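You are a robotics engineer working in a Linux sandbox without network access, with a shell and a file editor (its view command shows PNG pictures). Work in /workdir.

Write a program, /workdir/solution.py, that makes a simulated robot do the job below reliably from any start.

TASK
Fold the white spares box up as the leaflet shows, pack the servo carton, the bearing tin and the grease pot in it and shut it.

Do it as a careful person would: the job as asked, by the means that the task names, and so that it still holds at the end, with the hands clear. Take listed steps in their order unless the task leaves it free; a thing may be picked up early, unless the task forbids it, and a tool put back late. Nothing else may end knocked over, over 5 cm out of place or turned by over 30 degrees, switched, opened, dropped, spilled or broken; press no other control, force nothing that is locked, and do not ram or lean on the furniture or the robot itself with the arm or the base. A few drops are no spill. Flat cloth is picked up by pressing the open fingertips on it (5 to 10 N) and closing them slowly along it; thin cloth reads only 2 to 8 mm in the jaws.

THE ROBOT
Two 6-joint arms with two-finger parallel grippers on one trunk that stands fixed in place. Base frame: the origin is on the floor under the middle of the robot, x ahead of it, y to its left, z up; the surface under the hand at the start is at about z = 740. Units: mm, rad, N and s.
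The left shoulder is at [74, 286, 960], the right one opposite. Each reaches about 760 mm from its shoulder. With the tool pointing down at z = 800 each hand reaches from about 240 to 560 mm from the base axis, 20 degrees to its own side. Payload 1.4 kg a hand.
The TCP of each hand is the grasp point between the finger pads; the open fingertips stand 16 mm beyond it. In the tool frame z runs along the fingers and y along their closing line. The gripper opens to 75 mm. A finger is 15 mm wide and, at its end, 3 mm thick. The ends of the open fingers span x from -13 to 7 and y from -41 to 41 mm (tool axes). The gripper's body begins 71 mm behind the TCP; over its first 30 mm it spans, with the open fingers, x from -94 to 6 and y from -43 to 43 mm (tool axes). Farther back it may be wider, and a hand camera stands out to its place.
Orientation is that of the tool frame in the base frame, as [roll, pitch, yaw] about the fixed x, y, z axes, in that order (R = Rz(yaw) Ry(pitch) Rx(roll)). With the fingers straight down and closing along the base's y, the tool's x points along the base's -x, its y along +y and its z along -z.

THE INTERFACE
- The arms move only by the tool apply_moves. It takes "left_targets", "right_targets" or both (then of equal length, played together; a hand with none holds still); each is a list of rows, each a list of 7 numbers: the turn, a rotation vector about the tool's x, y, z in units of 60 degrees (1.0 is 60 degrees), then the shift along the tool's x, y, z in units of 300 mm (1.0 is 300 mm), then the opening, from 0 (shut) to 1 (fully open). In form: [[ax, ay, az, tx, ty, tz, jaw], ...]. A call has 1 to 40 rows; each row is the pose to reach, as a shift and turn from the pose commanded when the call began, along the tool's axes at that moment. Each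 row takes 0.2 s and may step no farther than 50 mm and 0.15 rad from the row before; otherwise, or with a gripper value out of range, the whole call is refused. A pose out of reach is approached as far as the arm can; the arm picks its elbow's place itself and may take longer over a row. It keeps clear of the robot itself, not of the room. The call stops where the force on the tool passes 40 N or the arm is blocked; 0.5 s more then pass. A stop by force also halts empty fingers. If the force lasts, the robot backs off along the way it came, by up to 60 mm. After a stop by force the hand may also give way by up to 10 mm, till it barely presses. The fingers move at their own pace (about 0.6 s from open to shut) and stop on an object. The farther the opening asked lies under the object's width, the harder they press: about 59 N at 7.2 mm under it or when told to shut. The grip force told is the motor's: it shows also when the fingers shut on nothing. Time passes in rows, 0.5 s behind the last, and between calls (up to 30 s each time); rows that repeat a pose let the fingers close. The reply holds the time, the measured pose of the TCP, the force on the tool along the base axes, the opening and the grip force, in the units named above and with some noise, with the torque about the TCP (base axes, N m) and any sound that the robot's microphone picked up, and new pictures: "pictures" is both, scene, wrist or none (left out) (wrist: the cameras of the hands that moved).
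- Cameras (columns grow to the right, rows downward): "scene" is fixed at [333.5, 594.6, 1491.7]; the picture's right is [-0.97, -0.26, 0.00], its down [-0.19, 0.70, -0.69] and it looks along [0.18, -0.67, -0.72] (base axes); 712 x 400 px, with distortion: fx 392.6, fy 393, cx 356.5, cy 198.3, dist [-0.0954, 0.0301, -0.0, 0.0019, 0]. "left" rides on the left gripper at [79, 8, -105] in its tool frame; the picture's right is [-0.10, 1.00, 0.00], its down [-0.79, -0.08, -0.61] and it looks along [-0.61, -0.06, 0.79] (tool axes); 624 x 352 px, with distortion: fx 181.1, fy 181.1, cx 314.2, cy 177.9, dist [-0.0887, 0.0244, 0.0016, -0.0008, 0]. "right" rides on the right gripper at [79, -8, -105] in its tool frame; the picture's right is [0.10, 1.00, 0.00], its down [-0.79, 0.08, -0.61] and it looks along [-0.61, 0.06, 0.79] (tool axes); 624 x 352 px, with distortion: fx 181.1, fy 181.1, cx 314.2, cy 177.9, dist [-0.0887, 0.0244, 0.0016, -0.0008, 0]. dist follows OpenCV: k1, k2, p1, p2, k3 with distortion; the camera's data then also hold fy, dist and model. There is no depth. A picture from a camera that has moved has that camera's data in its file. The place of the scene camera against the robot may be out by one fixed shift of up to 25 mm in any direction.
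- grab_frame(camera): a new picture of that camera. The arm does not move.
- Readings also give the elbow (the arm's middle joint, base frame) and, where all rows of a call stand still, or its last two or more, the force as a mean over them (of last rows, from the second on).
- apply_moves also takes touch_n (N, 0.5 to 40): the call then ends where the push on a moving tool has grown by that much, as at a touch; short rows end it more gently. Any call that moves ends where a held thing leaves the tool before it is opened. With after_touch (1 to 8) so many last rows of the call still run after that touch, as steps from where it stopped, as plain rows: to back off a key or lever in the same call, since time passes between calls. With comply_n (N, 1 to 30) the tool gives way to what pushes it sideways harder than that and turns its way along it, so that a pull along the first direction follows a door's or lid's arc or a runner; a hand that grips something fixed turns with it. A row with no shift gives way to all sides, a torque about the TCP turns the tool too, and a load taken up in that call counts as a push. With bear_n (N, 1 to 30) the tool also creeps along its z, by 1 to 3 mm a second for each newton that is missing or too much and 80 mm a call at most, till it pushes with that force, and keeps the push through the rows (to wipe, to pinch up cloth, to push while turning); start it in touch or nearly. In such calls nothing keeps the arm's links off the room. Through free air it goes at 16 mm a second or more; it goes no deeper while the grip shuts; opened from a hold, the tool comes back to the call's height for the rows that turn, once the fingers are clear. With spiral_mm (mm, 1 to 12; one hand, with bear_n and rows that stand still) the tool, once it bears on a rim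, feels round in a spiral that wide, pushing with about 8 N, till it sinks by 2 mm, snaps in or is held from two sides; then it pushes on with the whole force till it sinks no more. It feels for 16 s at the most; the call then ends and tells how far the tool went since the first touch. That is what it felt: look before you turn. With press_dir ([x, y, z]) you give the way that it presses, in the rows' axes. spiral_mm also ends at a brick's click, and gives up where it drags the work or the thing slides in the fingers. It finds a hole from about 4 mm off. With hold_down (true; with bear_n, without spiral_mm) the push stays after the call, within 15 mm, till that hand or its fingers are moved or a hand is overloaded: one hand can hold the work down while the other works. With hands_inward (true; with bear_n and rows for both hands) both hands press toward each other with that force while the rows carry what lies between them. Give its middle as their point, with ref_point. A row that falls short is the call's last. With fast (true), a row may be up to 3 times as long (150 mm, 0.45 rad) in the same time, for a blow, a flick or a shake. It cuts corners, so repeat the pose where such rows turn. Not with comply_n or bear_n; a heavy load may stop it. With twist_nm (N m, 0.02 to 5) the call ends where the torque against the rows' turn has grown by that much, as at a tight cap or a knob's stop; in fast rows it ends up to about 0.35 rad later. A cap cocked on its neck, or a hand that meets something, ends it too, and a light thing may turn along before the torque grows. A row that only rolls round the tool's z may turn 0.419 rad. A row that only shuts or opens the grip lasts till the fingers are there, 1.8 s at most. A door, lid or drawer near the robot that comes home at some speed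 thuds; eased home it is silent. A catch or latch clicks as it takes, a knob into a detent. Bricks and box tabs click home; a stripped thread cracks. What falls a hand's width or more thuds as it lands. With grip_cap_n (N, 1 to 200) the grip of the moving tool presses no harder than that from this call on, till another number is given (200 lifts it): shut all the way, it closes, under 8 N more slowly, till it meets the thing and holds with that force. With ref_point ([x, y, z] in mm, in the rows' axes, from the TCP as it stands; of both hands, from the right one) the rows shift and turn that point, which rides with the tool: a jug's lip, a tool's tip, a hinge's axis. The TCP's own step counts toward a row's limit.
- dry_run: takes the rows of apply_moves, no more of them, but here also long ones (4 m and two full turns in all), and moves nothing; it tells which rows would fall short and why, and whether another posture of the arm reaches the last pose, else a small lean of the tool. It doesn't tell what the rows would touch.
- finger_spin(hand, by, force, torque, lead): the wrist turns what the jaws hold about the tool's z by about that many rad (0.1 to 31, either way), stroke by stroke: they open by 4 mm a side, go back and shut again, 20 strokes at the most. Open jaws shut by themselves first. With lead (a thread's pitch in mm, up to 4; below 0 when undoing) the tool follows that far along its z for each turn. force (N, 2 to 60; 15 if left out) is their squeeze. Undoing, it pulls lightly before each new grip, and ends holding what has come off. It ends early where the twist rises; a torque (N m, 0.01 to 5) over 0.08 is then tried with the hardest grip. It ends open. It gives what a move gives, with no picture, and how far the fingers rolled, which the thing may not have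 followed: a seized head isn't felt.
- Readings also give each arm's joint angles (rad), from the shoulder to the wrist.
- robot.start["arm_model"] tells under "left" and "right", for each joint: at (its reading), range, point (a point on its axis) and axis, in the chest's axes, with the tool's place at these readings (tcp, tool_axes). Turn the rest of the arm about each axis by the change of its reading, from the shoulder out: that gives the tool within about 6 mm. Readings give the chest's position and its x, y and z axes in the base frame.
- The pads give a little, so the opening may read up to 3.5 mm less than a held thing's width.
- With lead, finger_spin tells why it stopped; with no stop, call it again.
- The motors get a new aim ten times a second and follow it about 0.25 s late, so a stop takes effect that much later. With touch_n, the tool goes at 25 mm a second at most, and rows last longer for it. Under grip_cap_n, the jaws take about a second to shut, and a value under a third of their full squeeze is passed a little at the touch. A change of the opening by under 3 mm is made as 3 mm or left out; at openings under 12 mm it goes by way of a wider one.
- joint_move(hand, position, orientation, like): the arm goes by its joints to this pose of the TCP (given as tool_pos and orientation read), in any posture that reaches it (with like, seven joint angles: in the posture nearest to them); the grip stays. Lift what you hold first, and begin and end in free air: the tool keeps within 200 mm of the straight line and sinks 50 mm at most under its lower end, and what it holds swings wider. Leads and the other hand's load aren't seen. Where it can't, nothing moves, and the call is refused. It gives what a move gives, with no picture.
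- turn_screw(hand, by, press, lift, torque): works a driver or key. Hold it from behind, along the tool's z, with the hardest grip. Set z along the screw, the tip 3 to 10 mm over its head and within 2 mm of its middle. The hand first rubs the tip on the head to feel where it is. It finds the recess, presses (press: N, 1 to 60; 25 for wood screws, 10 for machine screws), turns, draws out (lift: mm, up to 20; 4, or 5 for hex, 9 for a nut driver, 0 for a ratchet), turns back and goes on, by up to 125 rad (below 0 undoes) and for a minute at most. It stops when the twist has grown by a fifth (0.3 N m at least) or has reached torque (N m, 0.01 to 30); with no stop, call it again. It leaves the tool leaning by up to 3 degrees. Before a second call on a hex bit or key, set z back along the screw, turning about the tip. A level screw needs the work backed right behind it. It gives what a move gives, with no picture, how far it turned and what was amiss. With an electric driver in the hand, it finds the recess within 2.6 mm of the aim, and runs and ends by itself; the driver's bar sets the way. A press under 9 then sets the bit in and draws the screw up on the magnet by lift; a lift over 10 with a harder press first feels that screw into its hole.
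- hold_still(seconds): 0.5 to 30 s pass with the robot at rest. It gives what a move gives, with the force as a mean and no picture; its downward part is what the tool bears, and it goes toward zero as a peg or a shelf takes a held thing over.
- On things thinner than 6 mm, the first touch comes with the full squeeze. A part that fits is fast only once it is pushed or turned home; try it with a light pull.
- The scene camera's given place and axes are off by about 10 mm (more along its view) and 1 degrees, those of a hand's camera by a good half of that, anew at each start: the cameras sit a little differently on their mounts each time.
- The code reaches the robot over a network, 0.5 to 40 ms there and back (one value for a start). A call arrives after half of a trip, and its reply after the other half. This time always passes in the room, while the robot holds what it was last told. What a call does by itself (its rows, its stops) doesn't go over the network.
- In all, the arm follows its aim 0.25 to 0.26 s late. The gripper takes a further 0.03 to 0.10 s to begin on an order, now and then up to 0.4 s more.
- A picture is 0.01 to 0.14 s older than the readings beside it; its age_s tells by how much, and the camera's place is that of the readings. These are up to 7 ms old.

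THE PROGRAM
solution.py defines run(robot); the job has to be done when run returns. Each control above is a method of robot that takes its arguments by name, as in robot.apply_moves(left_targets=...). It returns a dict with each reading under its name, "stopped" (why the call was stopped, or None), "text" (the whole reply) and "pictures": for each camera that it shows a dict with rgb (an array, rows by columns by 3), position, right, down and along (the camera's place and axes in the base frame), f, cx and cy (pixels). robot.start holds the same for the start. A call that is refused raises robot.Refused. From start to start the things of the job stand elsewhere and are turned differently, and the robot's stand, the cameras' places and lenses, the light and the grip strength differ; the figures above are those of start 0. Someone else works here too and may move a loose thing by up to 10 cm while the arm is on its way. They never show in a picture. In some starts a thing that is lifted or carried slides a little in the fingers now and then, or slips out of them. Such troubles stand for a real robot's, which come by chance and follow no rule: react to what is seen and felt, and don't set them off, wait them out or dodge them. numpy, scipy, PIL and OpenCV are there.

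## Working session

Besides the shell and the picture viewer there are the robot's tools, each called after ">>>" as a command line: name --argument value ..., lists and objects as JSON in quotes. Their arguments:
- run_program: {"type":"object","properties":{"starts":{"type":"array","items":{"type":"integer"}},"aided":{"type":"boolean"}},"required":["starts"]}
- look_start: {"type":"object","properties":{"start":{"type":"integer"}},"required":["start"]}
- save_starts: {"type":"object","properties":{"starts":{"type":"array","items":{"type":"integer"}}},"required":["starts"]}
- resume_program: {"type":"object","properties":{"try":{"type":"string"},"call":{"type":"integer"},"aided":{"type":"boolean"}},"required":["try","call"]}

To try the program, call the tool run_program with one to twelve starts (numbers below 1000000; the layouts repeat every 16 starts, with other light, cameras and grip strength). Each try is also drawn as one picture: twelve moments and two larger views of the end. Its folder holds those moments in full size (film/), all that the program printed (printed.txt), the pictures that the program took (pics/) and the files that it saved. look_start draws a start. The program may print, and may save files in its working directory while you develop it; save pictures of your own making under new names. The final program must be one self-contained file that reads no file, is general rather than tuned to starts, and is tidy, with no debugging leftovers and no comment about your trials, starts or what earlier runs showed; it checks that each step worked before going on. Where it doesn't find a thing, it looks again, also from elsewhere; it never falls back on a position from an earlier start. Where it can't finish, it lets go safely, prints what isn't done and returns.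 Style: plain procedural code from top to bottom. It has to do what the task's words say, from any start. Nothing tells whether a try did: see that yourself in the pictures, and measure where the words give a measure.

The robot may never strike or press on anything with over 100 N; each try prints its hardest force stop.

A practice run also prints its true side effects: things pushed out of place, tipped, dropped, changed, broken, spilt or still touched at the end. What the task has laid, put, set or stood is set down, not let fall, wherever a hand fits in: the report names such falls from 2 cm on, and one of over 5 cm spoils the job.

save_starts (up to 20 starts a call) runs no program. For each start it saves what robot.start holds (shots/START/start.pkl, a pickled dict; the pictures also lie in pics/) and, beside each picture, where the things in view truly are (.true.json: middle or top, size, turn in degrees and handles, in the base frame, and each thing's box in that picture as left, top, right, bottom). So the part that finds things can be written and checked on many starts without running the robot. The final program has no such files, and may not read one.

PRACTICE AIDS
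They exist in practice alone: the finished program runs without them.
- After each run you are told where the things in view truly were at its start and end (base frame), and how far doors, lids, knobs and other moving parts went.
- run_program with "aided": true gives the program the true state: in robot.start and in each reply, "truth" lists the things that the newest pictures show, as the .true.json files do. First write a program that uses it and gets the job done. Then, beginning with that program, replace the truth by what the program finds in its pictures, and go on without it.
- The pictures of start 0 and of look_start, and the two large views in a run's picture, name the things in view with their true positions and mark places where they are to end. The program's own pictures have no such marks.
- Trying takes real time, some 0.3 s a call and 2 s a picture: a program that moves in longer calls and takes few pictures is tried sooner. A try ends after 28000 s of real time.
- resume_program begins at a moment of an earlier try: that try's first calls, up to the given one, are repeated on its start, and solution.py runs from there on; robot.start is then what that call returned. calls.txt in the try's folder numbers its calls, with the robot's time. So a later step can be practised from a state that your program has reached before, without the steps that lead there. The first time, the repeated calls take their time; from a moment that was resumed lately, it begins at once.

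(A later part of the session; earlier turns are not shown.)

View /workdir/pics/rect.png

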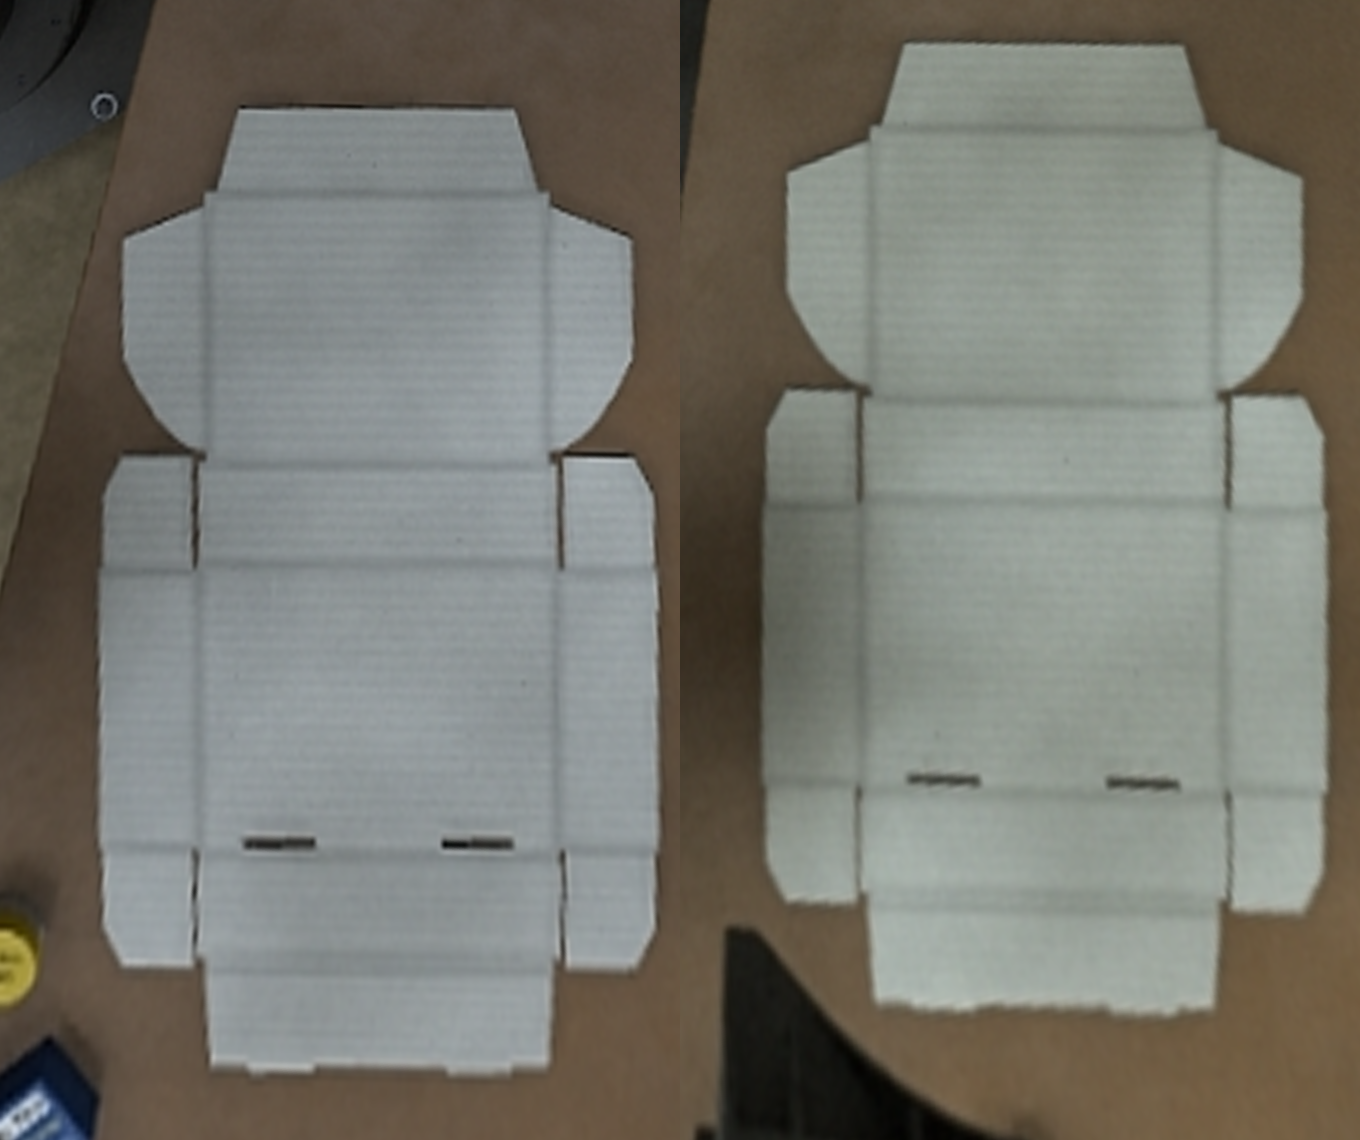

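```bash
cd /workdir; python3 - <<'E'
import json,pickle,numpy as np
acc={}
for i in range(16):
    th={}
    for c in ['scene','left','right']:
        for t in json.load(open(f'shots/{i}/pics/000_{c}.true.json'))['things']: th[t['name']]=t
    b=th['white spares box']
    c=np.array(b['centre'])
    a=np.radians(b['yaw'])
    ps=np.array([t['pivot'] for n,t in th.items() if n[17:] in('lid flap','inner wall','lid','wall top','back wall','front wall')])-c
    R=np.array([[np.cos(a),np.sin(a),0],[-np.sin(a),np.cos(a),0],[0,0,1]])
    q=ps@R.T; a-=np.polyfit(q[:,1],q[:,0],1)[0]
    R=np.array([[np.cos(a),np.sin(a),0],[-np.sin(a),np.cos(a),0],[0,0,1]])
    for n,t in th.items():
        if not n.startswith('white'): continue
        for k in ['centre','pivot','top']:
            if k in t: acc.setdefault((n[17:],k),[]).append(R@(np.array(t[k])-c))
        if 'handles' in t: acc.setdefault((n[17:],'h'),[]).append(R@(np.array(t['handles'][0])-c))
for k,v in sorted(acc.items()): print(k,np.round(np.mean(v,0),1),len(v))
E
cat > solution.py <<'E'
import numpy as np, pickle
from scipy.spatial.transform import Rotation as Ro
def run(robot):
    s=robot.start
    print(list(s.keys()))
    print([a for a in dir(robot) if not a.startswith('_')])
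    r=robot.apply_moves(left_targets=[[0,0,0,0,0,0,0]]*4,right_targets=[[0,0,0,0,0,0,0]]*4,pictures='wrist')
    print(r['text']); print(r.keys())
    R=Ro.from_euler('xyz',[np.pi,0,np.pi])
    R2=(Ro.from_euler('y',-0.35)*R)
    r=robot.joint_move(hand='left',position=[520,50,900],orientation=list(R2.as_euler('xyz')))
    print(r['text'])
    r=robot.apply_moves(left_targets=[[0,0,0,0,0,0,1]]*4,pictures='both')
    print(r['text'])
    r=robot.dry_run(left_targets=[[0,0,0,0,0,1,1],[0,0,0,0,0,2,1]])
    print(r)
    r=robot.joint_move(hand='left',position=[400,100,850],orientation=list(R.as_euler('xyz')))
    print(r['text'])
    r=robot.apply_moves(left_targets=[[0,0,0,0,0,i*10/300,0] for i in range(1,13)],touch_n=5,pictures='both')
    print(r['text'])
    r=robot.apply_moves(left_targets=[[0,0,0,0,0,0,0]]*3)
    print(r['text'])
    r=robot.apply_moves(left_targets=[[0,0,0,0,0,-30/300,0]]*3)
    print(r['text'])
E
```

```text
('', 'centre') [0. 0. 0.] 16
('back wall', 'centre') [ 0.2 99.7  0. ] 16
('back wall', 'pivot') [ 0.2 74.1  0. ] 16
('front wall', 'centre') [  0.1 -99.8   0. ] 15
('front wall', 'pivot') [  0.2 -74.1   0. ] 15
('inner wall', 'centre') [ 1.00e-01 -1.57e+02  0.00e+00] 14
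('inner wall', 'h') [ 1.00e-01 -1.74e+02  0.00e+00] 14
('inner wall', 'pivot') [  -0. -132.    0.] 14
('inside', 'top') [0.2 1.7 2. ] 16
('left back ear', 'centre') [-116.9   99.3    0. ] 15
('left back ear', 'h') [-106.8  121.1    0. ] 15
('left back ear', 'pivot') [-117.7   70.8    0. ] 15
('left front ear', 'centre') [-117.  -100.1    0. ] 13
('left front ear', 'h') [-106.7 -122.8    0. ] 13
('left front ear', 'pivot') [-117.7  -70.7    0. ] 13
('left lid wing', 'centre') [-106.4  197.3    0. ] 12
('left lid wing', 'h') [-122.1  209.3    0. ] 12
('left lid wing', 'pivot') [-87.  194.2   0. ] 12
('left side', 'centre') [-1.17e+02  1.00e-01  0.00e+00] 16
('left side', 'pivot') [-91.3  -0.1   0. ] 16
('lid', 'centre') [ -0.  194.3   0. ] 16
('lid', 'pivot') [  0.  125.1   0. ] 16
('lid flap', 'centre') [  0.4 283.9   0. ] 4
('lid flap', 'h') [  0.5 297.9   0. ] 4
('lid flap', 'pivot') [  0.4 262.6   0. ] 4
('right back ear', 'centre') [117.   99.2   0. ] 10
('right back ear', 'h') [113.  121.3   0. ] 10
('right back ear', 'pivot') [117.9  70.7   0. ] 10
('right front ear', 'centre') [ 117. -100.    0.] 11
('right front ear', 'h') [ 112.9 -122.8    0. ] 11
('right front ear', 'pivot') [117.6 -70.8   0. ] 11
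('right lid wing', 'centre') [106.8 197.3   0. ] 4
('right lid wing', 'h') [122.2 209.3   0. ] 4
('right lid wing', 'pivot') [ 87.3 194.1   0. ] 4
('right side', 'centre') [ 1.172e+02 -1.000e-01  0.000e+00] 14
('right side', 'pivot') [91.7 -0.1  0. ] 14
('wall top', 'centre') [ 1.000e-01 -1.287e+02  0.000e+00] 16
('wall top', 'pivot') [   0.2 -125.     0. ] 16
```

>>> run_program --starts '[0]' --aided true

```text
start 0: the program ran to its end; ended at 13 s after 8 calls; force stops 0; side effects: none; picture: runs/002_start0/film.png
truly, at the start (base frame, mm): white spares box middle [419.0, -33.0, 741.0], turned 28.0 degrees; servo carton middle [520.0, -328.0, 750.0], turned 93.0 degrees; white spares box inside top [418.0, -31.0, 743.0], turned 28.0 degrees; bearing tin middle [435.0, -281.0, 749.0], turned -64.0 degrees; grease pot middle [580.0, -243.0, 750.0], turned -107.0 degrees; white spares box left back ear middle [269.0, -1.0, 741.0], turned to 0.0 degrees (shut 90.0, open 0.0); white spares box left lid wing middle [231.0, 90.0, 741.0], turned to 0.0 degrees (shut 90.0, open 0.0); white spares box back wall middle [372.0, 55.0, 741.0], turned to -0.0 degrees (shut 90.0, open 0.0); white spares box lid middle [326.0, 138.0, 741.0], turned to -0.0 degrees (shut 90.0, open 0.0); white spares box left front ear middle [364.0, -177.0, 741.0], turned to -0.0 degrees (shut 90.0, open 0.0); white spares box left side middle [316.0, -89.0, 741.0], turned to 0.0 degrees (shut 90.0, open 0.0); white spares box lid flap middle [284.0, 217.0, 741.0], turned to 0.0 degrees (shut 90.0, open 0.0); white spares box right lid wing middle [418.0, 191.0, 741.0], turned to 0.0 degrees (shut 90.0, open 0.0); white spares box right back ear middle [475.0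, 110.0, 741.0], turned to 0.0 degrees (shut 90.0, open 0.0); white spares box wall top middle [480.0, -146.0, 741.0], turned to -0.0 degrees (shut 90.0, open 0.0); white spares box inner wall middle [494.0, -171.0, 741.0], turned to -0.0 degrees (shut 90.0, open 0.0)
truly, at the end (base frame, mm): white spares box middle [419.0, -33.0, 742.0], turned 28.0 degrees; servo carton middle [520.0, -328.0, 750.0], turned 93.0 degrees; white spares box inside top [418.0, -31.0, 743.0], turned 28.0 degrees; bearing tin middle [435.0, -281.0, 749.0], turned -64.0 degrees; grease pot middle [580.0, -243.0, 750.0], turned -107.0 degrees; white spares box back wall middle [371.0, 55.0, 742.0], turned to -0.0 degrees (shut 90.0, open 0.0); white spares box right back ear middle [475.0, 110.0, 742.0], turned to 0.0 degrees (shut 90.0, open 0.0); white spares box lid middle [326.0, 138.0, 742.0], turned to 0.0 degrees (shut 90.0, open 0.0); white spares box right lid wing middle [418.0, 191.0, 742.0], turned to 0.0 degrees (shut 90.0, open 0.0); white spares box right side middle [522.0, 23.0, 742.0], turned to 0.0 degrees (shut 90.0, open 0.0); white spares box lid flap middle [284.0, 217.0, 742.0], turned to -0.0 degrees (shut 90.0, open 0.0); white spares box left lid wing middle [231.0, 90.0, 742.0], turned to 0.0 degrees (shut 90.0, open 0.0); white spares box left back ear middle [269.0, -1.0, 742.0], turned to -0.0 degrees (shut 90.0, open 0.0); white spares box left side middle [316.0, -89.0, 742.0], turned to -0.0 degrees (shut 90.0, open 0.0); white spares box front wall middle [467.0, -121.0, 742.0], turned to 0.0 degrees (shut 90.0, open 0.0); white spares box right front ear middle [570.0, -65.0, 742.0], turned to 0.0 degrees (shut 90.0, open 0.0)
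truly, parts that move: white spares box left back ear turns from 90 (shut) to 0 (open) degrees: 0 at the start, 0 to 0 on the way, -0 at the end; white spares box left lid wing turns from 90 (shut) to 0 (open) degrees: 0 at the start, 0 to 0 on the way, 0 at the end; white spares box back wall turns from 90 (shut) to 0 (open) degrees: -0 at the start, -0 to -0 on the way, -0 at the end; white spares box lid turns from 90 (shut) to 0 (open) degrees: -0 at the start, -0 to -0 on the way, 0 at the end; white spares box left front ear turns from 90 (shut) to 0 (open) degrees: -0 at the start, -0 to -0 on the way, -0 at the end; white spares box left side turns from 90 (shut) to 0 (open) degrees: 0 at the start, 0 to 0 on the way, -0 at the end; white spares box lid flap turns from 90 (shut) to 0 (open) degrees: 0 at the start, 0 to 0 on the way, -0 at the end; white spares box right lid wing turns from 90 (shut) to 0 (open) degrees: 0 at the start, 0 to 0 on the way, 0 at the end
ft_orientation: [3.141, 0.012, -3.142]
left_force: [0.6, 0.7, 0.3]
left_torque: [0.04, 0.03, 0.01]
left_opening: 0.0
left_grip_force: 41.1
left_joint angles: [0.483, 0.86, 0.0, 1.501, 0.77, 1.576, 0.483]
left_elbow: [255.0, 197.9, 1132.0]
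right_tool_pos: [296.9, -256.6, 979.2]
right_orientation: [3.133, -0.009, -3.141]
right_force: [0.1, -0.4, -0.1]
right_torque: [0.0, -0.02, -0.01]
right_opening: 0.0
right_grip_force: 45.3
right_joint angles: [0.147, 0.052, 0.0, 1.777, 1.319, 1.56, 0.147]
right_elbow: [93.0, -295.0, 1224.1]
left joints allow a turn about the tool's z of: [2.618, -1.571]
chest position: [-0.1, -0.2, 960.3]
chest axes: [[1.0, 0.0, 0.0], [0.0, 1.0, 0.0], [0.0, 0.0, 1.0]]
stopped in row 12 (left hand): the force on the tool changed by as much as was asked; the commanded pose now lies on the row's line, as far along as the tool got
clock: 12.3
left_tool_pos: [403.9, 97.0, 759.5]
left_orientation: [-3.14, 0.012, -3.142]
left_force: [-0.2, -0.2, 0.8]
left_mean force: [0.18, -0.25, 0.35]
left_torque: [0.0, 0.02, 0.02]
left_opening: 0.0
left_grip_force: 41.2
left_joint angles: [0.483, 0.86, 0.0, 1.501, 0.77, 1.576, 0.483]
left_elbow: [255.0, 197.9, 1132.0]
right_tool_pos: [296.9, -256.6, 979.2]
right_orientation: [3.133, -0.009, -3.141]
right_force: [0.3, 0.4, 0.5]
right_mean force: [0.19, -0.2, 0.35]
right_torque: [0.01, 0.0, -0.03]
right_opening: 0.0
right_grip_force: 44.6
right_joint angles: [0.147, 0.052, 0.0, 1.777, 1.319, 1.56, 0.147]
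right_elbow: [93.0, -295.0, 1224.1]
left joints allow a turn about the tool's z of: [2.618, -1.571]
chest position: [-0.1, -0.2, 960.3]
chest axes: [[1.0, 0.0, 0.0], [0.0, 1.0, 0.0], [0.0, 0.0, 1.0]]
clock: 13.4
left_tool_pos: [397.8, 101.2, 778.6]
left_orientation: [3.131, -0.011, 3.141]
left_force: [-0.2, 0.7, -0.7]
left_mean force: [-0.52, -0.01, -1.17]
left_torque: [-0.03, 0.01, 0.02]
left_opening: 0.0
left_grip_force: 40.8
left_joint angles: [0.482, 0.82, 0.0, 1.494, 0.843, 1.576, 0.482]
left_elbow: [249.0, 201.0, 1140.0]
right_tool_pos: [296.9, -256.6, 979.2]
right_orientation: [3.133, -0.009, -3.141]
right_force: [-0.5, -0.7, 0.1]
right_mean force: [0.09, 0.15, -0.29]
right_torque: [0.02, 0.03, 0.01]
right_opening: 0.0
right_grip_force: 45.5
right_joint angles: [0.147, 0.052, 0.0, 1.777, 1.319, 1.56, 0.147]
right_elbow: [93.0, -295.0, 1224.1]
left joints allow a turn about the tool's z of: [2.618, -1.571]
chest position: [-0.1, -0.2, 960.3]
chest axes: [[1.0, 0.0, 0.0], [0.0, 1.0, 0.0], [0.0, 0.0, 1.0]]
```

```bash
cd /workdir; ls -R runs | head -60; cat runs/002_start0/calls.txt; grep -v '^right_\|chest\|elbow' runs/002_start0/printed.txt | cut -c1-400 | head -70
```

```text
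runs:
002_start0

runs/002_start0:
calls.txt
film
film.png
pics
printed.txt
solution.py

runs/002_start0/film:
00_0s.png
01_0s.png
02_5s.png
03_5s.png
04_5s.png
05_5s.png
06_11s.png
07_11s.png
08_11s.png
09_11s.png
10_13s.png
11_13s.png

runs/002_start0/pics:
000_left.json
000_left.png
000_right.json
000_right.png
000_scene.json
000_scene.png
001_left.json
001_left.png
001_right.json
001_right.png
003_left.json
003_left.png
003_scene.json
003_scene.png
006_left.json
006_left.png
006_scene.json
006_scene.png
1 1.8 s apply_moves
2 3.0 s joint_move
3 4.8 s apply_moves
4 4.8 s dry_run
5 6.0 s joint_move
6 11.2 s apply_moves
7 12.3 s apply_moves
8 13.4 s apply_moves
['Refused', 'start']
clock: 1.8
left_tool_pos: [269.1, 44.5, 980.8]
left_orientation: [-3.128, 0.002, 3.138]
left_force: [-0.8, -0.1, -0.2]
left_mean force: [0.16, -0.07, -0.01]
left_torque: [-0.01, -0.01, -0.01]
left_opening: 0.0
left_grip_force: 45.9
left_joint angles: [0.785, 0.328, 0.0, 1.438, 1.363, 1.562, 0.782]
left joints allow a turn about the tool's z of: [2.967, -1.222]
right joints allow a turn about the tool's z of: [1.92, -2.269]
clock: 3.0
left_tool_pos: [518.9, 48.8, 900.5]
left_orientation: [-3.129, 0.347, -3.136]
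left_force: [-5.4, 2.9, -2.1]
left_torque: [-0.05, -0.03, 0.01]
left_opening: 0.0
left_grip_force: 45.4
left_joint angles: [0.511, 0.956, 0.0, 0.737, 1.138, 1.73, 0.489]
clock: 4.8
left_tool_pos: [520.6, 48.9, 904.8]
left_orientation: [-3.131, 0.356, -3.135]
left_force: [-2.6, 2.2, -0.5]
left_mean force: [-3.68, 2.16, -1.17]
left_torque: [-0.04, 0.02, 0.0]
left_opening: 74.5
left_grip_force: 0.1
left_joint angles: [0.511, 0.962, 0.0, 0.71, 1.154, 1.735, 0.49]
left joints allow a turn about the tool's z of: [2.618, -1.571]
{'stopped': None, 'text': 'left hand would fall short: row 1, 2 (row 1: the arm is stretched; short by 131.0 mm and 0.0 rad; no clear posture reaches the last pose from here)', 'left hand would fall short': 'row 1, 2 (row 1: the arm is stretched; short by 131.0 mm and 0.0 rad; no clear posture reaches the last pose from here)', 'truth': [{'name': 'white spares box', 'centre': [419.0, -33.0, 741.0]
clock: 6.0
left_tool_pos: [401.3, 98.7, 848.1]
left_orientation: [3.136, -0.002, 3.14]
left_force: [3.6, -1.5, -0.5]
left_torque: [0.02, -0.03, 0.04]
left_opening: 74.5
left_grip_force: 0.0
left_joint angles: [0.483, 0.717, 0.0, 1.377, 1.051, 1.574, 0.482]
clock: 11.2
left_tool_pos: [403.9, 97.0, 759.5]
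left_orientation: [3.141, 0.012, -3.142]
left_force: [0.6, 0.7, 0.3]
left_torque: [0.04, 0.03, 0.01]
left_opening: 0.0
left_grip_force: 41.1
left_joint angles: [0.483, 0.86, 0.0, 1.501, 0.77, 1.576, 0.483]
left joints allow a turn about the tool's z of: [2.618, -1.571]
stopped in row 12 (left hand): the force on the tool changed by as much as was asked; the commanded pose now lies on the row's line, as far along as the tool got
clock: 12.3
left_tool_pos: [403.9, 97.0, 759.5]
left_orientation: [-3.14, 0.012, -3.142]
left_force: [-0.2, -0.2, 0.8]
left_mean force: [0.18, -0.25, 0.35]
left_torque: [0.0, 0.02, 0.02]
left_opening: 0.0
left_grip_force: 41.2
left_joint angles: [0.483, 0.86, 0.0, 1.501, 0.77, 1.576, 0.483]
left joints allow a turn about the tool's z of: [2.618, -1.571]
clock: 13.4
left_tool_pos: [397.8, 101.2, 778.6]
left_orientation: [3.131, -0.011, 3.141]
left_force: [-0.2, 0.7, -0.7]
left_mean force: [-0.52, -0.01, -1.17]
left_torque: [-0.03, 0.01, 0.02]
left_opening: 0.0
left_grip_force: 40.8
left_joint angles: [0.482, 0.82, 0.0, 1.494, 0.843, 1.576, 0.482]
left joints allow a turn about the tool's z of: [2.618, -1.571]
```

View /workdir/runs/002_start0/film.png

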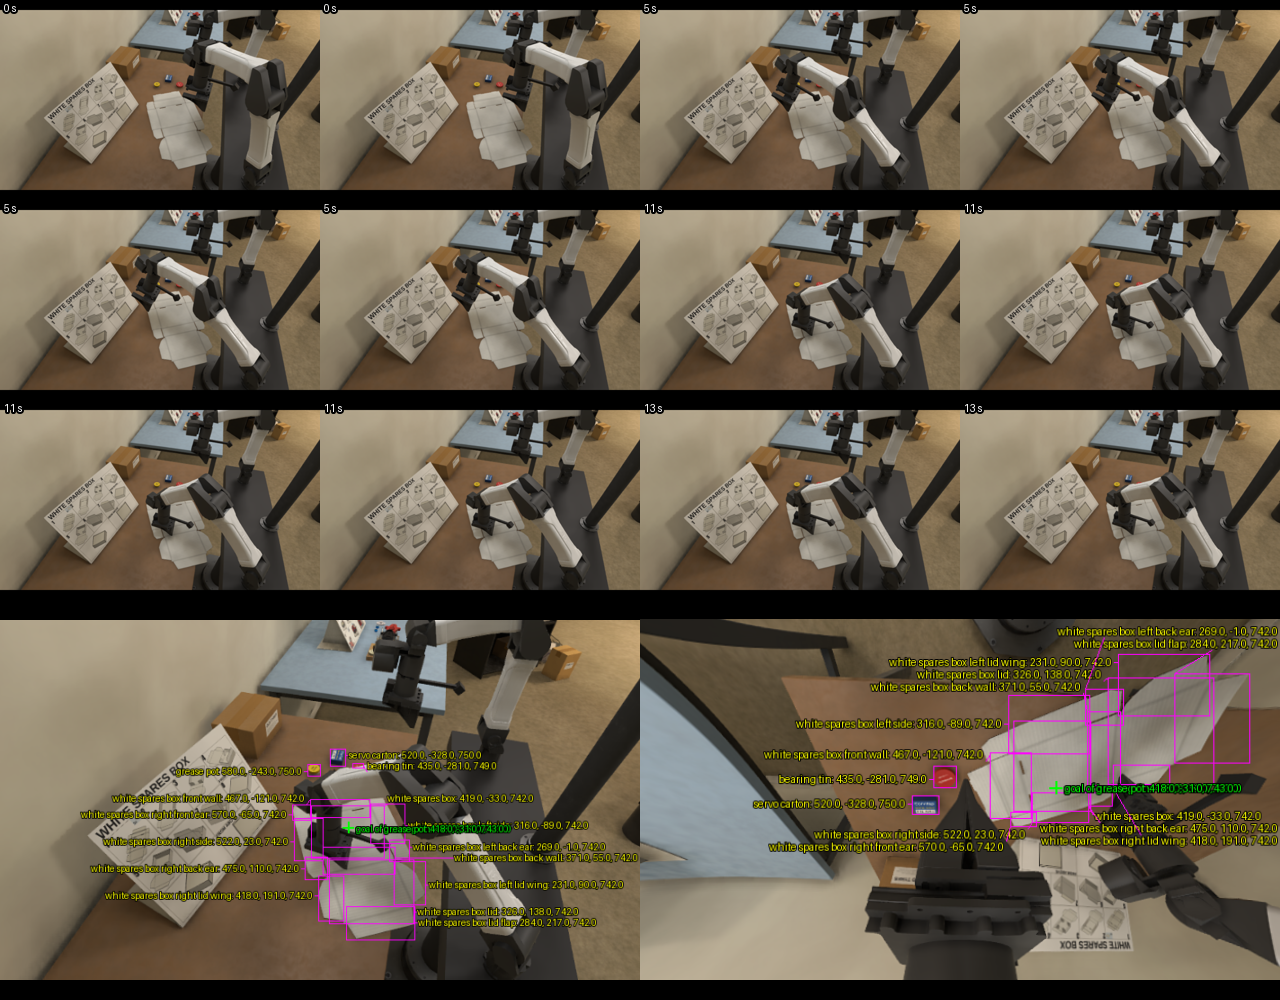

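```bash
cd /workdir; python3 - <<'E'
from PIL import Image
p='runs/002_start0/pics/'
W=Image.new('RGB',(1248,704+352))
W.paste(Image.open(p+'003_left.png').resize((1248,704),Image.LANCZOS).rotate(180),(0,0))
W.paste(Image.open(p+'006_left.png'),(0,704))
W.paste(Image.open(p+'001_left.png'),(624,704))
W.save('pics/a.png')
W=Image.new('RGB',(1400,800))
W.paste(Image.open(p+'006_scene.png').crop((310,150,485,350)).resize((700,800),Image.LANCZOS),(0,0))
W.paste(Image.open('shots/6/pics/000_scene.png').crop((160,0,335,200)).resize((700,800),Image.LANCZOS),(700,0))
W.save('pics/b.png')
E
```

```text
(no output)
```

View /workdir/pics/a.png

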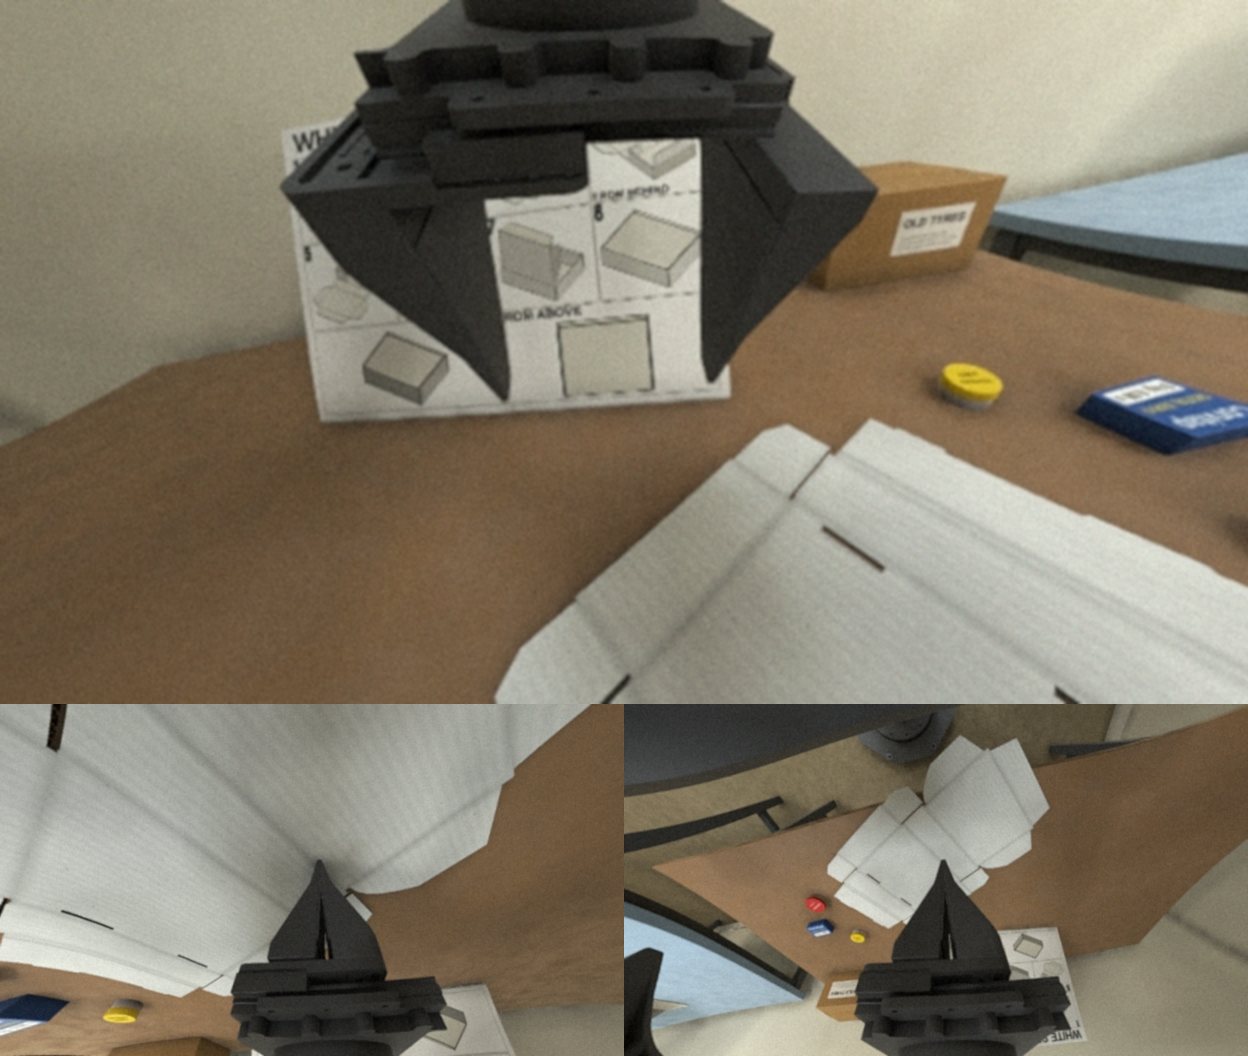

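View /workdir/pics/b.png

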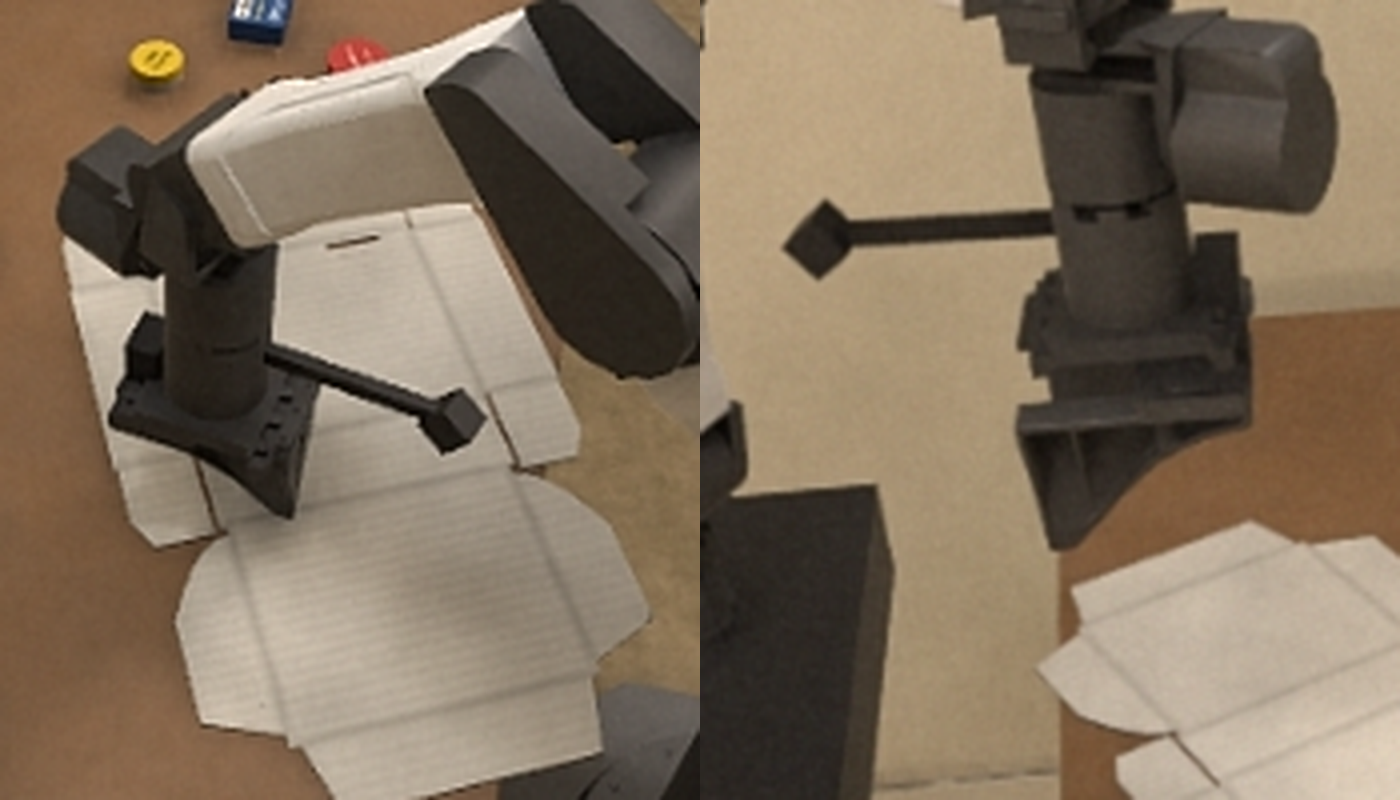

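```bash
cd /workdir; mkdir -p dev
cat > dev/lib0.py <<'E'
import numpy as np, pickle
from scipy.spatial.transform import Rotation as Ro
HANDS=('left','right')
DOWN=np.diag([-1.,1.,-1.])
def rot(v): return Ro.from_rotvec(np.asarray(v,float)).as_matrix()
def rvec(R): return Ro.from_matrix(R).as_rotvec()
def Rx(a): return rot([np.radians(a),0,0])
def Ry(a): return rot([0,np.radians(a),0])
def Rz(a): return rot([0,0,np.radians(a)])
class G: pass
S=G(); LOG=[]
def init(robot):
    S.robot=robot; S.cmd={}; S.jaw={}; S.last=robot.start
    for h in HANDS:
        S.cmd[h]=meas(h); S.jaw[h]=S.last[h+'_opening']/75
    LOG.append(('start',{k:v for k,v in robot.start.items() if k!='pictures'},robot.start['pictures'],None))
def meas(h,r=None):
    r=r or S.last
    return np.array(r[h+'_tool_pos']),Ro.from_euler('xyz',r[h+'_orientation']).as_matrix()
def log(tag,r):
    S.last=r
    LOG.append((tag,{k:v for k,v in r.items() if k!='pictures'},r.get('pictures'),dict(S.cmd)))
def save(): pickle.dump(LOG,open('log.pkl','wb'))
def jmove(h,p,R,tag='j'):
    r=S.robot.joint_move(hand=h,position=[float(x) for x in p],orientation=[float(x) for x in Ro.from_matrix(R).as_euler('xyz')])
    S.cmd[h]=(np.array(p,float),R); log(tag,r); return r
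def move(paths,step=25,turn=.1,tag='m',hold=0,**kw):
    """paths: hand -> list of (p,R,jaw)"""
    n=max(len(v) for v in paths.values())
    cur={h:S.cmd[h]+(S.jaw[h],) for h in paths}; rows={h:[] for h in paths}
    for i in range(n):
        nx={h:v[min(i,len(v)-1)] for h,v in paths.items()}
        k=max([1]+[int(np.ceil(max(np.linalg.norm(nx[h][0]-cur[h][0])/step,np.linalg.norm(rvec(cur[h][1].T@nx[h][1]))/turn))) for h in paths])
        for h in paths:
            w=rvec(cur[h][1].T@nx[h][1])
            for j in range(1,k+1):
                f=j/k; rows[h].append((cur[h][0]+f*(np.array(nx[h][0],float)-cur[h][0]),cur[h][1]@rot(w*f),cur[h][2]+f*(nx[h][2]-cur[h][2])))
            cur[h]=rows[h][-1]
    for h in paths: rows[h]+= [rows[h][-1]]*hold
    N=len(next(iter(rows.values())))
    pics=kw.pop('pictures',None)
    for a in range(0,N,40):
        args=dict(kw)
        if pics and a+40>=N: args['pictures']=pics
        for h in paths:
            p0,R0=S.cmd[h]
            args[h+'_targets']=[[float(x) for x in (*(rvec(R0.T@R)/(np.pi/3)),*(R0.T@(p-p0)/300),min(1,max(0,j)))] for p,R,j in rows[h][a:a+40]]
        r=S.robot.apply_moves(**args)
        for h in paths:
            p,R,j=rows[h][a:a+40][-1]; S.cmd[h]=(p,R); S.jaw[h]=j
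        if r['stopped']:
            print(tag,'STOP',r['stopped'][:150])
            for h in paths: S.cmd[h]=meas(h,r)
            log(tag,r); break
        log(tag,r)
    return r
def frame(c,tag='f'):
    r=S.robot.grab_frame(camera=c)
    LOG.append((tag,{k:v for k,v in r.items() if k!='pictures'},r.get('pictures'),dict(S.cmd)))
    return r
def angles(r):
    return {t['name'][17:]:t['now'] for t in r.get('truth',[]) if 'now' in t}
def boxpose(r):
    for t in r.get('truth',[]):
        if t['name']=='white spares box': return np.array(t['centre']),t['yaw'],t['tilt']
E
cat > dev/e1.py <<'E'
def run(robot):
    init(robot)
    c,yaw,_=boxpose(robot.start)
    rng=np.random.default_rng(1)
    home={'left':np.array([300,380,950.]),'right':np.array([300,-380,950.])}
    for h in HANDS: jmove(h,home[h],DOWN)
    frame('scene')
    for h in HANDS:
        sg=1 if h=='left' else -1
        for i in range(22):
            p=np.array([rng.uniform(330,480),rng.uniform(-60,160)*sg,rng.uniform(800,900)])
            R=Rx(rng.uniform(-30,30))@Ry(rng.uniform(-25,25))@Rz(rng.uniform(-75,45)*sg)@DOWN
            if i==0: move({h:[(p+[0,0,60],R,1)]})
            move({h:[(p,R,float(i%3)/2)]},step=35,turn=.14,pictures='wrist',tag='cal'+h)
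            if i%2: move({h:[(p+rng.uniform(-25,25,3)*[1,1,.4],R,float(i%3)/2)]},step=10,pictures='wrist',tag='cal'+h)
        move({h:[(p+[0,0,80],R,1),(home[h],DOWN,1)]})
    save()
E
cat > mk.sh <<'E'
#!/bin/bash
cd /workdir; cat "$@" > solution.py
E
chmod +x mk.sh; ./mk.sh dev/lib0.py dev/e1.py
```

```text
(no output)
```

>>> run_program --starts '[14]' --aided true

```text
start 14: the program ran to its end; ended at 117 s after 73 calls; force stops 0; side effects: none; picture: runs/003_start14/film.png
truly, at the start (base frame, mm): white spares box middle [424.0, 61.0, 741.0], turned 8.0 degrees; servo carton middle [335.0, -195.0, 750.0], turned 60.0 degrees; white spares box inside top [424.0, 63.0, 743.0], turned 8.0 degrees; bearing tin middle [350.0, -319.0, 749.0], turned 143.0 degrees; grease pot middle [445.0, -208.0, 750.0], turned 8.0 degrees; white spares box left side middle [308.0, 45.0, 741.0], turned to 0.0 degrees (shut 90.0, open 0.0); white spares box left back ear middle [295.0, 143.0, 741.0], turned to 0.0 degrees (shut 90.0, open 0.0); white spares box left front ear middle [322.0, -54.0, 741.0], turned to -0.0 degrees (shut 90.0, open 0.0); white spares box back wall middle [410.0, 160.0, 741.0], turned to -0.0 degrees (shut 90.0, open 0.0); white spares box left lid wing middle [291.0, 242.0, 741.0], turned to 0.0 degrees (shut 90.0, open 0.0); white spares box front wall middle [438.0, -38.0, 741.0], turned to -0.0 degrees (shut 90.0, open 0.0); white spares box wall top middle [442.0, -66.0, 741.0], turned to -0.0 degrees (shut 90.0, open 0.0); white spares box inner wall middle [446.0, -94.0, 741.0], turned to -0.0 degrees (shut 90.0, open 0.0); white spares box lid middle [397.0, 253.0, 741.0], turned to 0.0 degrees (shut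 90.0, open 0.0); white spares box right side middle [540.0, 77.0, 741.0], turned to 0.0 degrees (shut 90.0, open 0.0); white spares box right back ear middle [526.0, 176.0, 741.0], turned to 0.0 degrees (shut 90.0, open 0.0)
truly, at the end (base frame, mm): white spares box middle [449.0, 46.0, 741.0], turned 9.0 degrees; servo carton middle [335.0, -195.0, 750.0], turned 60.0 degrees; white spares box inside top [449.0, 48.0, 743.0], turned 9.0 degrees; bearing tin middle [350.0, -320.0, 749.0], turned 143.0 degrees; grease pot middle [445.0, -208.0, 750.0], turned 8.0 degrees; white spares box left lid wing middle [314.0, 225.0, 742.0], turned to 0.0 degrees (shut 90.0, open 0.0); white spares box left back ear middle [318.0, 126.0, 742.0], turned to 0.2 degrees (shut 90.0, open 0.0); white spares box lid middle [420.0, 238.0, 742.0], turned to -0.1 degrees (shut 90.0, open 0.0); white spares box lid flap middle [406.0, 327.0, 742.0], turned to 0.0 degrees (shut 90.0, open 0.0); white spares box back wall middle [434.0, 145.0, 742.0], turned to 0.1 degrees (shut 90.0, open 0.0); white spares box left side middle [333.0, 28.0, 742.0], turned to 0.2 degrees (shut 90.0, open 0.0); white spares box right lid wing middle [524.0, 257.0, 742.0], turned to -0.0 degrees (shut 90.0, open 0.0); white spares box left front ear middle [349.0, -71.0, 742.0], turned to 0.3 degrees (shut 90.0, open 0.0); white spares box right back ear middle [550.0, 162.0, 742.0], turned to 0.0 degrees (shut 90.0, open 0.0); white spares box front wall middle [464.0, -53.0, 742.0], turned to 0.1 degrees (shut 90.0, open 0.0); white spares box right side middle [565.0, 64.0, 742.0], turned to 0.1 degrees (shut 90.0, open 0.0)
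truly, parts that move: white spares box left side turns from 90 (shut) to 0 (open) degrees: 0 at the start, 0 to 0.2 on the way, 0.2 at the end; white spares box left back ear turns from 90 (shut) to 0 (open) degrees: 0 at the start, 0 to 0.2 on the way, 0.2 at the end; white spares box left front ear turns from 90 (shut) to 0 (open) degrees: -0 at the start, -0 to 0.3 on the way, 0.3 at the end; white spares box back wall turns from 90 (shut) to 0 (open) degrees: -0 at the start, -0 to 0.1 on the way, 0.1 at the end; white spares box left lid wing turns from 90 (shut) to 0 (open) degrees: 0 at the start, 0 to 0 on the way, 0 at the end; white spares box front wall turns from 90 (shut) to 0 (open) degrees: -0 at the start, -0 to 0.1 on the way, 0.1 at the end; white spares box wall top turns from 90 (shut) to 0 (open) degrees: -0 at the start, -0 to -0 on the way, -0 at the end; white spares box inner wall turns from 90 (shut) to 0 (open) degrees: -0 at the start, -0 to -0 on the way, -0 at the end
```

```bash
cd /workdir; ls runs runs/*14
```

```text
runs:
002_start0
003_start14

runs/003_start14:
calls.txt
film
film.png
log.pkl
pics
printed.txt
solution.py
```

```bash
cd /workdir; cat > dev/kin.py <<'E'
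import numpy as np
from scipy.spatial.transform import Rotation as Ro
def rot(v): return Ro.from_rotvec(np.asarray(v,float)).as_matrix()
def rvec(R): return Ro.from_matrix(R).as_rotvec()
J6=[0,1,3,4,5,6]
class Arm:
    def __init__(s,start,h):
        m=start['arm_model'][h]; c=np.array(start['chest position'])
        s.q0=np.array(m['at'])[J6]; s.pt=np.array(m['point'])[J6]+c; s.ax=np.array(m['axis'])[J6]; s.ax/=np.linalg.norm(s.ax,axis=1)[:,None]
        s.rng=np.array(m['range'])[J6]; s.p=np.array(m['tcp'])+c; s.R=Ro.from_matrix(np.array(m['tool_axes']).T).as_matrix()
    def fk(s,q,jac=False):
        R=np.eye(3); t=np.zeros(3); A=[];P=[]
        for i in range(6):
            A.append(R@s.ax[i]); P.append(R@s.pt[i]+t)
            Q=rot(s.ax[i]*(q[i]-s.q0[i])); t=t+R@(s.pt[i]-Q@s.pt[i]); R=R@Q
        p=R@s.p+t
        if jac: 
            A=np.array(A);P=np.array(P)
            return p,R@s.R,np.vstack([np.cross(A,p-P).T,A.T]),P
        return p,R@s.R
    def ik(s,p,R,q):
        q=np.array(q,float)
        for i in range(60):
            p1,R1,J,_=s.fk(q,True); e=np.r_[p-p1,200*rvec(R@R1.T)]; J[3:]*=200
            if np.abs(e).max()<1e-3: break
            d=np.linalg.solve(J.T@J+np.eye(6)*10,J.T@e); q+=d*min(1,.3/np.abs(d).max())
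        return q
E
python3 - <<'E'
import sys; sys.path.insert(0,'dev')
from kin import *
import pickle
np.set_printoptions(precision=1,suppress=True,linewidth=150)
L=pickle.load(open('runs/003_start14/log.pkl','rb'))
st=L[0][1]
A={h:Arm(st,h) for h in ('left','right')}
prev={}
for tag,r,pics,cmd in L[1:]:
    if not tag.startswith('cal'): continue
    h=tag[3:]; q=np.array(r[h+'_joint angles'])[J6]
    p,R=A[h].fk(q); pm=np.array(r[h+'_tool_pos']); Rm=Ro.from_euler('xyz',r[h+'_orientation']).as_matrix()
    qc=A[h].ik(*cmd[h],q)
    b=[t for t in r['truth'] if t['name']=='white spares box']
    if h=='left' : print(h[0],p-pm,'cmd-meas',cmd[h][0]-pm,'dq',1000*(qc-q),'sg',np.sign(q-prev.get(h,q)).astype(int),b[0]['centre'][:2] if b else None, int(pm[2]))
    prev[h]=q
E
```

```text
l [-0.   0.1  0. ] cmd-meas [-2.6  1.5 -5.6] dq [ 2.4 16.5  1.1  2.2  6.1  8.6] sg [0 0 0 0 0 0] [424.0, 61.0] 820
l [-0.3 -0.4  0.4] cmd-meas [ 1.2 -1.  -0.2] dq [ -3.7  22.5 -36.6  19.2  -9.1  10.6] sg [-1  1 -1  1 -1 -1] [424.0, 61.0] 855
l [ 0.1  0.1 -0.9] cmd-meas [1.3 0.3 4.3] dq [ -4.4 -11.8   3.2  -0.6 -10.6  -6.2] sg [-1 -1  1 -1  1 -1] [424.0, 61.0] 846
l [ 0.3 -0.2 -0.3] cmd-meas [ 0.1 -1.   5. ] dq [  2.7 -17.8  10.3  -6.2   4.1   6.7] sg [ 1 -1  1 -1  1  1] [424.0, 61.0] 835
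l [ 0.3  0.6 -0.1] cmd-meas [-17.5  34.5  22.4] dq [  34.2  345.6 -600.   617.1  154.7  -90.8] sg [ 1  1 -1  1  1 -1] [424.0, 61.0] 875
l [0.3 0.2 0.2] cmd-meas [-24.7  20.6  33.2] dq [  62.5  327.7 -600.   636.6  138.6  -55.1] sg [ 1  1  0  1 -1  0] [424.0, 61.0] 874
l [-0.4 -0.2 -0.3] cmd-meas [-29.5  17.1  -7.3] dq [  54.4  343.9 -600.   583.2  124.4  -73.8] sg [-1  1 -1 -1 -1  1] [424.0, 61.0] 869
l [ 0.1  0.3 -0.2] cmd-meas [-24.6  39.7  42.4] dq [ -10.4  -76.6 -277.1  759.3  131.7 -254.2] sg [-1 -1  1 -1 -1 -1] [424.0, 61.0] 803
l [-0.1  0.2 -0.2] cmd-meas [-21.6  31.3  41.8] dq [   7.2  -49.3 -312.2  757.3  136.8 -228.8] sg [ 1 -1 -1  1 -1  1] [424.0, 61.0] 810
l [ 0.   0.4 -1.1] cmd-meas [-15.3  17.9  25.8] dq [  48.3  199.8 -531.5  687.7  199.8 -146.3] sg [-1  1 -1  1 -1 -1] [424.0, 61.0] 849
l [ 0.1 -0.4 -0.4] cmd-meas [-24.2   3.1   6.1] dq [  45.7   64.1 -344.7  593.6   64.1 -183.3] sg [ 1 -1  1 -1  1  1] [424.0, 61.0] 874
l [ 0.1 -0.5  0.1] cmd-meas [-18.5   2.4   5.9] dq [  40.9   85.1 -378.8  611.9   68.5 -201.7] sg [-1  0  1 -1 -1 -1] [424.0, 61.0] 873
l [-0.2 -0.5  0.2] cmd-meas [-53.4   7.1 -15.3] dq [ 140.7  110.6    0.   421.4  168.7 -268.6] sg [ 1  1 -1  1 -1 -1] [424.0, 61.0] 879
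l [-0.3  0.3 -0.9] cmd-meas [ 1.9 25.  61.7] dq [  35.9  139.5 -405.   526.8  124.  -421.7] sg [ 1 -1  1 -1  1  1] [424.0, 61.0] 818
l [ 0.2 -0.1 -0.1] cmd-meas [ 6.2 17.4 56.7] dq [  42.5  203.1 -489.7  561.6  127.4 -430.6] sg [-1  0 -1  1  0 -1] [424.0, 61.0] 825
l [-0.1 -0.1 -0.4] cmd-meas [ 1.1 38.5 64.5] dq [  58.5  364.1 -794.   916.8  282.9 -280.5] sg [-1  1  1  1 -1  1] [424.0, 61.0] 827
l [-0.2  0.3 -0.8] cmd-meas [ 5.9 49.5 50.1] dq [ -59.5  -23.7 -240.3  433.7   78.6 -503.9] sg [ 1 -1  1 -1  1  1] [424.0, 61.0] 771
l [-0.2  0.6 -0.8] cmd-meas [-8.5 46.2 46.4] dq [ -56.1  -45.6 -200.2  427.4   12.4 -502.5] sg [1 1 0 1 1 1] [425.0, 61.0] 771
l [-0.4 -0.2 -0.4] cmd-meas [-34.4  -8.1  -0.7] dq [  53.3  110.1 -565.  1000.6  -90.4 -428.8] sg [-1  1 -1 -1 -1 -1] [449.0, 46.0] 840
l [ 0.2 -0.1 -0.1] cmd-meas [-14.2  46.5  56.1] dq [  47.4  212.5 -560.5  818.2  194.7 -368.9] sg [ 1  1 -1  1  1 -1] [449.0, 46.0] 781
l [0.3 0.4 0.1] cmd-meas [-6.9 39.4 58.5] dq [  52.9  253.7 -640.2  845.   205.8 -360.5] sg [-1 -1 -1  1 -1 -1] [449.0, 46.0] 785
l [ 0.3 -0.6  0.1] cmd-meas [-23.1  35.2  38.5] dq [  69.5  134.8 -271.5  472.7  144.3 -381. ] sg [ 1  1 -1  1  1 -1] [449.0, 46.0] 781
l [ 0.4 -0.2  0.5] cmd-meas [-30.5  21.2  32.4] dq [  52.5  148.6 -380.9  552.4  -13.  -392.1] sg [ 1 -1  1 -1  1  1] [449.0, 46.0] 843
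l [-0.3 -0.   0.3] cmd-meas [-28.1  24.5  36.2] dq [  43.6  129.5 -363.8  547.8  -13.2 -398.2] sg [ 1 -1  1 -1  0  1] [449.0, 46.0] 839
l [ 0.5  0.2 -0.3] cmd-meas [17.1 12.9 66.8] dq [  65.5  233.6 -816.6 1077.3  154.5 -440.7] sg [-1 -1  1 -1 -1 -1] [449.0, 46.0] 805
l [ 0.6 -0.   0.2] cmd-meas [-47.9  31.5  14.7] dq [  23.3   60.8 -394.4  804.4  -63.2 -400.5] sg [ 1  1 -1 -1  1  1] [449.0, 46.0] 813
l [-0.2  0.1 -0.6] cmd-meas [-40.5  26.3  19.9] dq [  22.7   83.9 -459.   846.9  -44.5 -423.3] sg [-1 -1  1 -1 -1 -1] [449.0, 46.0] 814
l [ 0.2  0.2 -0.4] cmd-meas [ 13.5 -12.6  44.4] dq [  108.6   685.5 -1379.5  1124.2   186.2  -329.6] sg [-1  1 -1  1 -1 -1] [449.0, 46.0] 847
l [ 0.2  0.5 -0.2] cmd-meas [-47.5  11.2   1.6] dq [  120.3   579.6 -1123.3  1073.2   160.6  -312.5] sg [ 1  1 -1  1 -1  1] [449.0, 46.0] 811
l [ 0.3  0.2 -0.5] cmd-meas [-45.7  14.4  -0.3] dq [  112.9   587.2 -1142.7  1080.9   170.9  -319.8] sg [-1  1 -1  1 -1 -1] [449.0, 46.0] 806
l [-0.  -0.2  0. ] cmd-meas [-16.5 -18.1  25.4] dq [ 110.6  353.2 -773.3  701.8  138.2 -365.8] sg [ 1 -1  1 -1  1  1] [449.0, 46.0] 804
l [ 0.4 -0.3  0.4] cmd-meas [-36.1  35.3  38.1] dq [  43.9  121.8 -394.3  633.2  129.9 -377.1] sg [ 1 -1  1 -1 -1  1] [449.0, 46.0] 785
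l [-0.   0.1 -0.4] cmd-meas [-29.7  37.6  40.1] dq [  31.9  124.  -412.3  643.4  138.6 -395. ] sg [-1 -1  1 -1 -1 -1] [449.0, 46.0] 783
```

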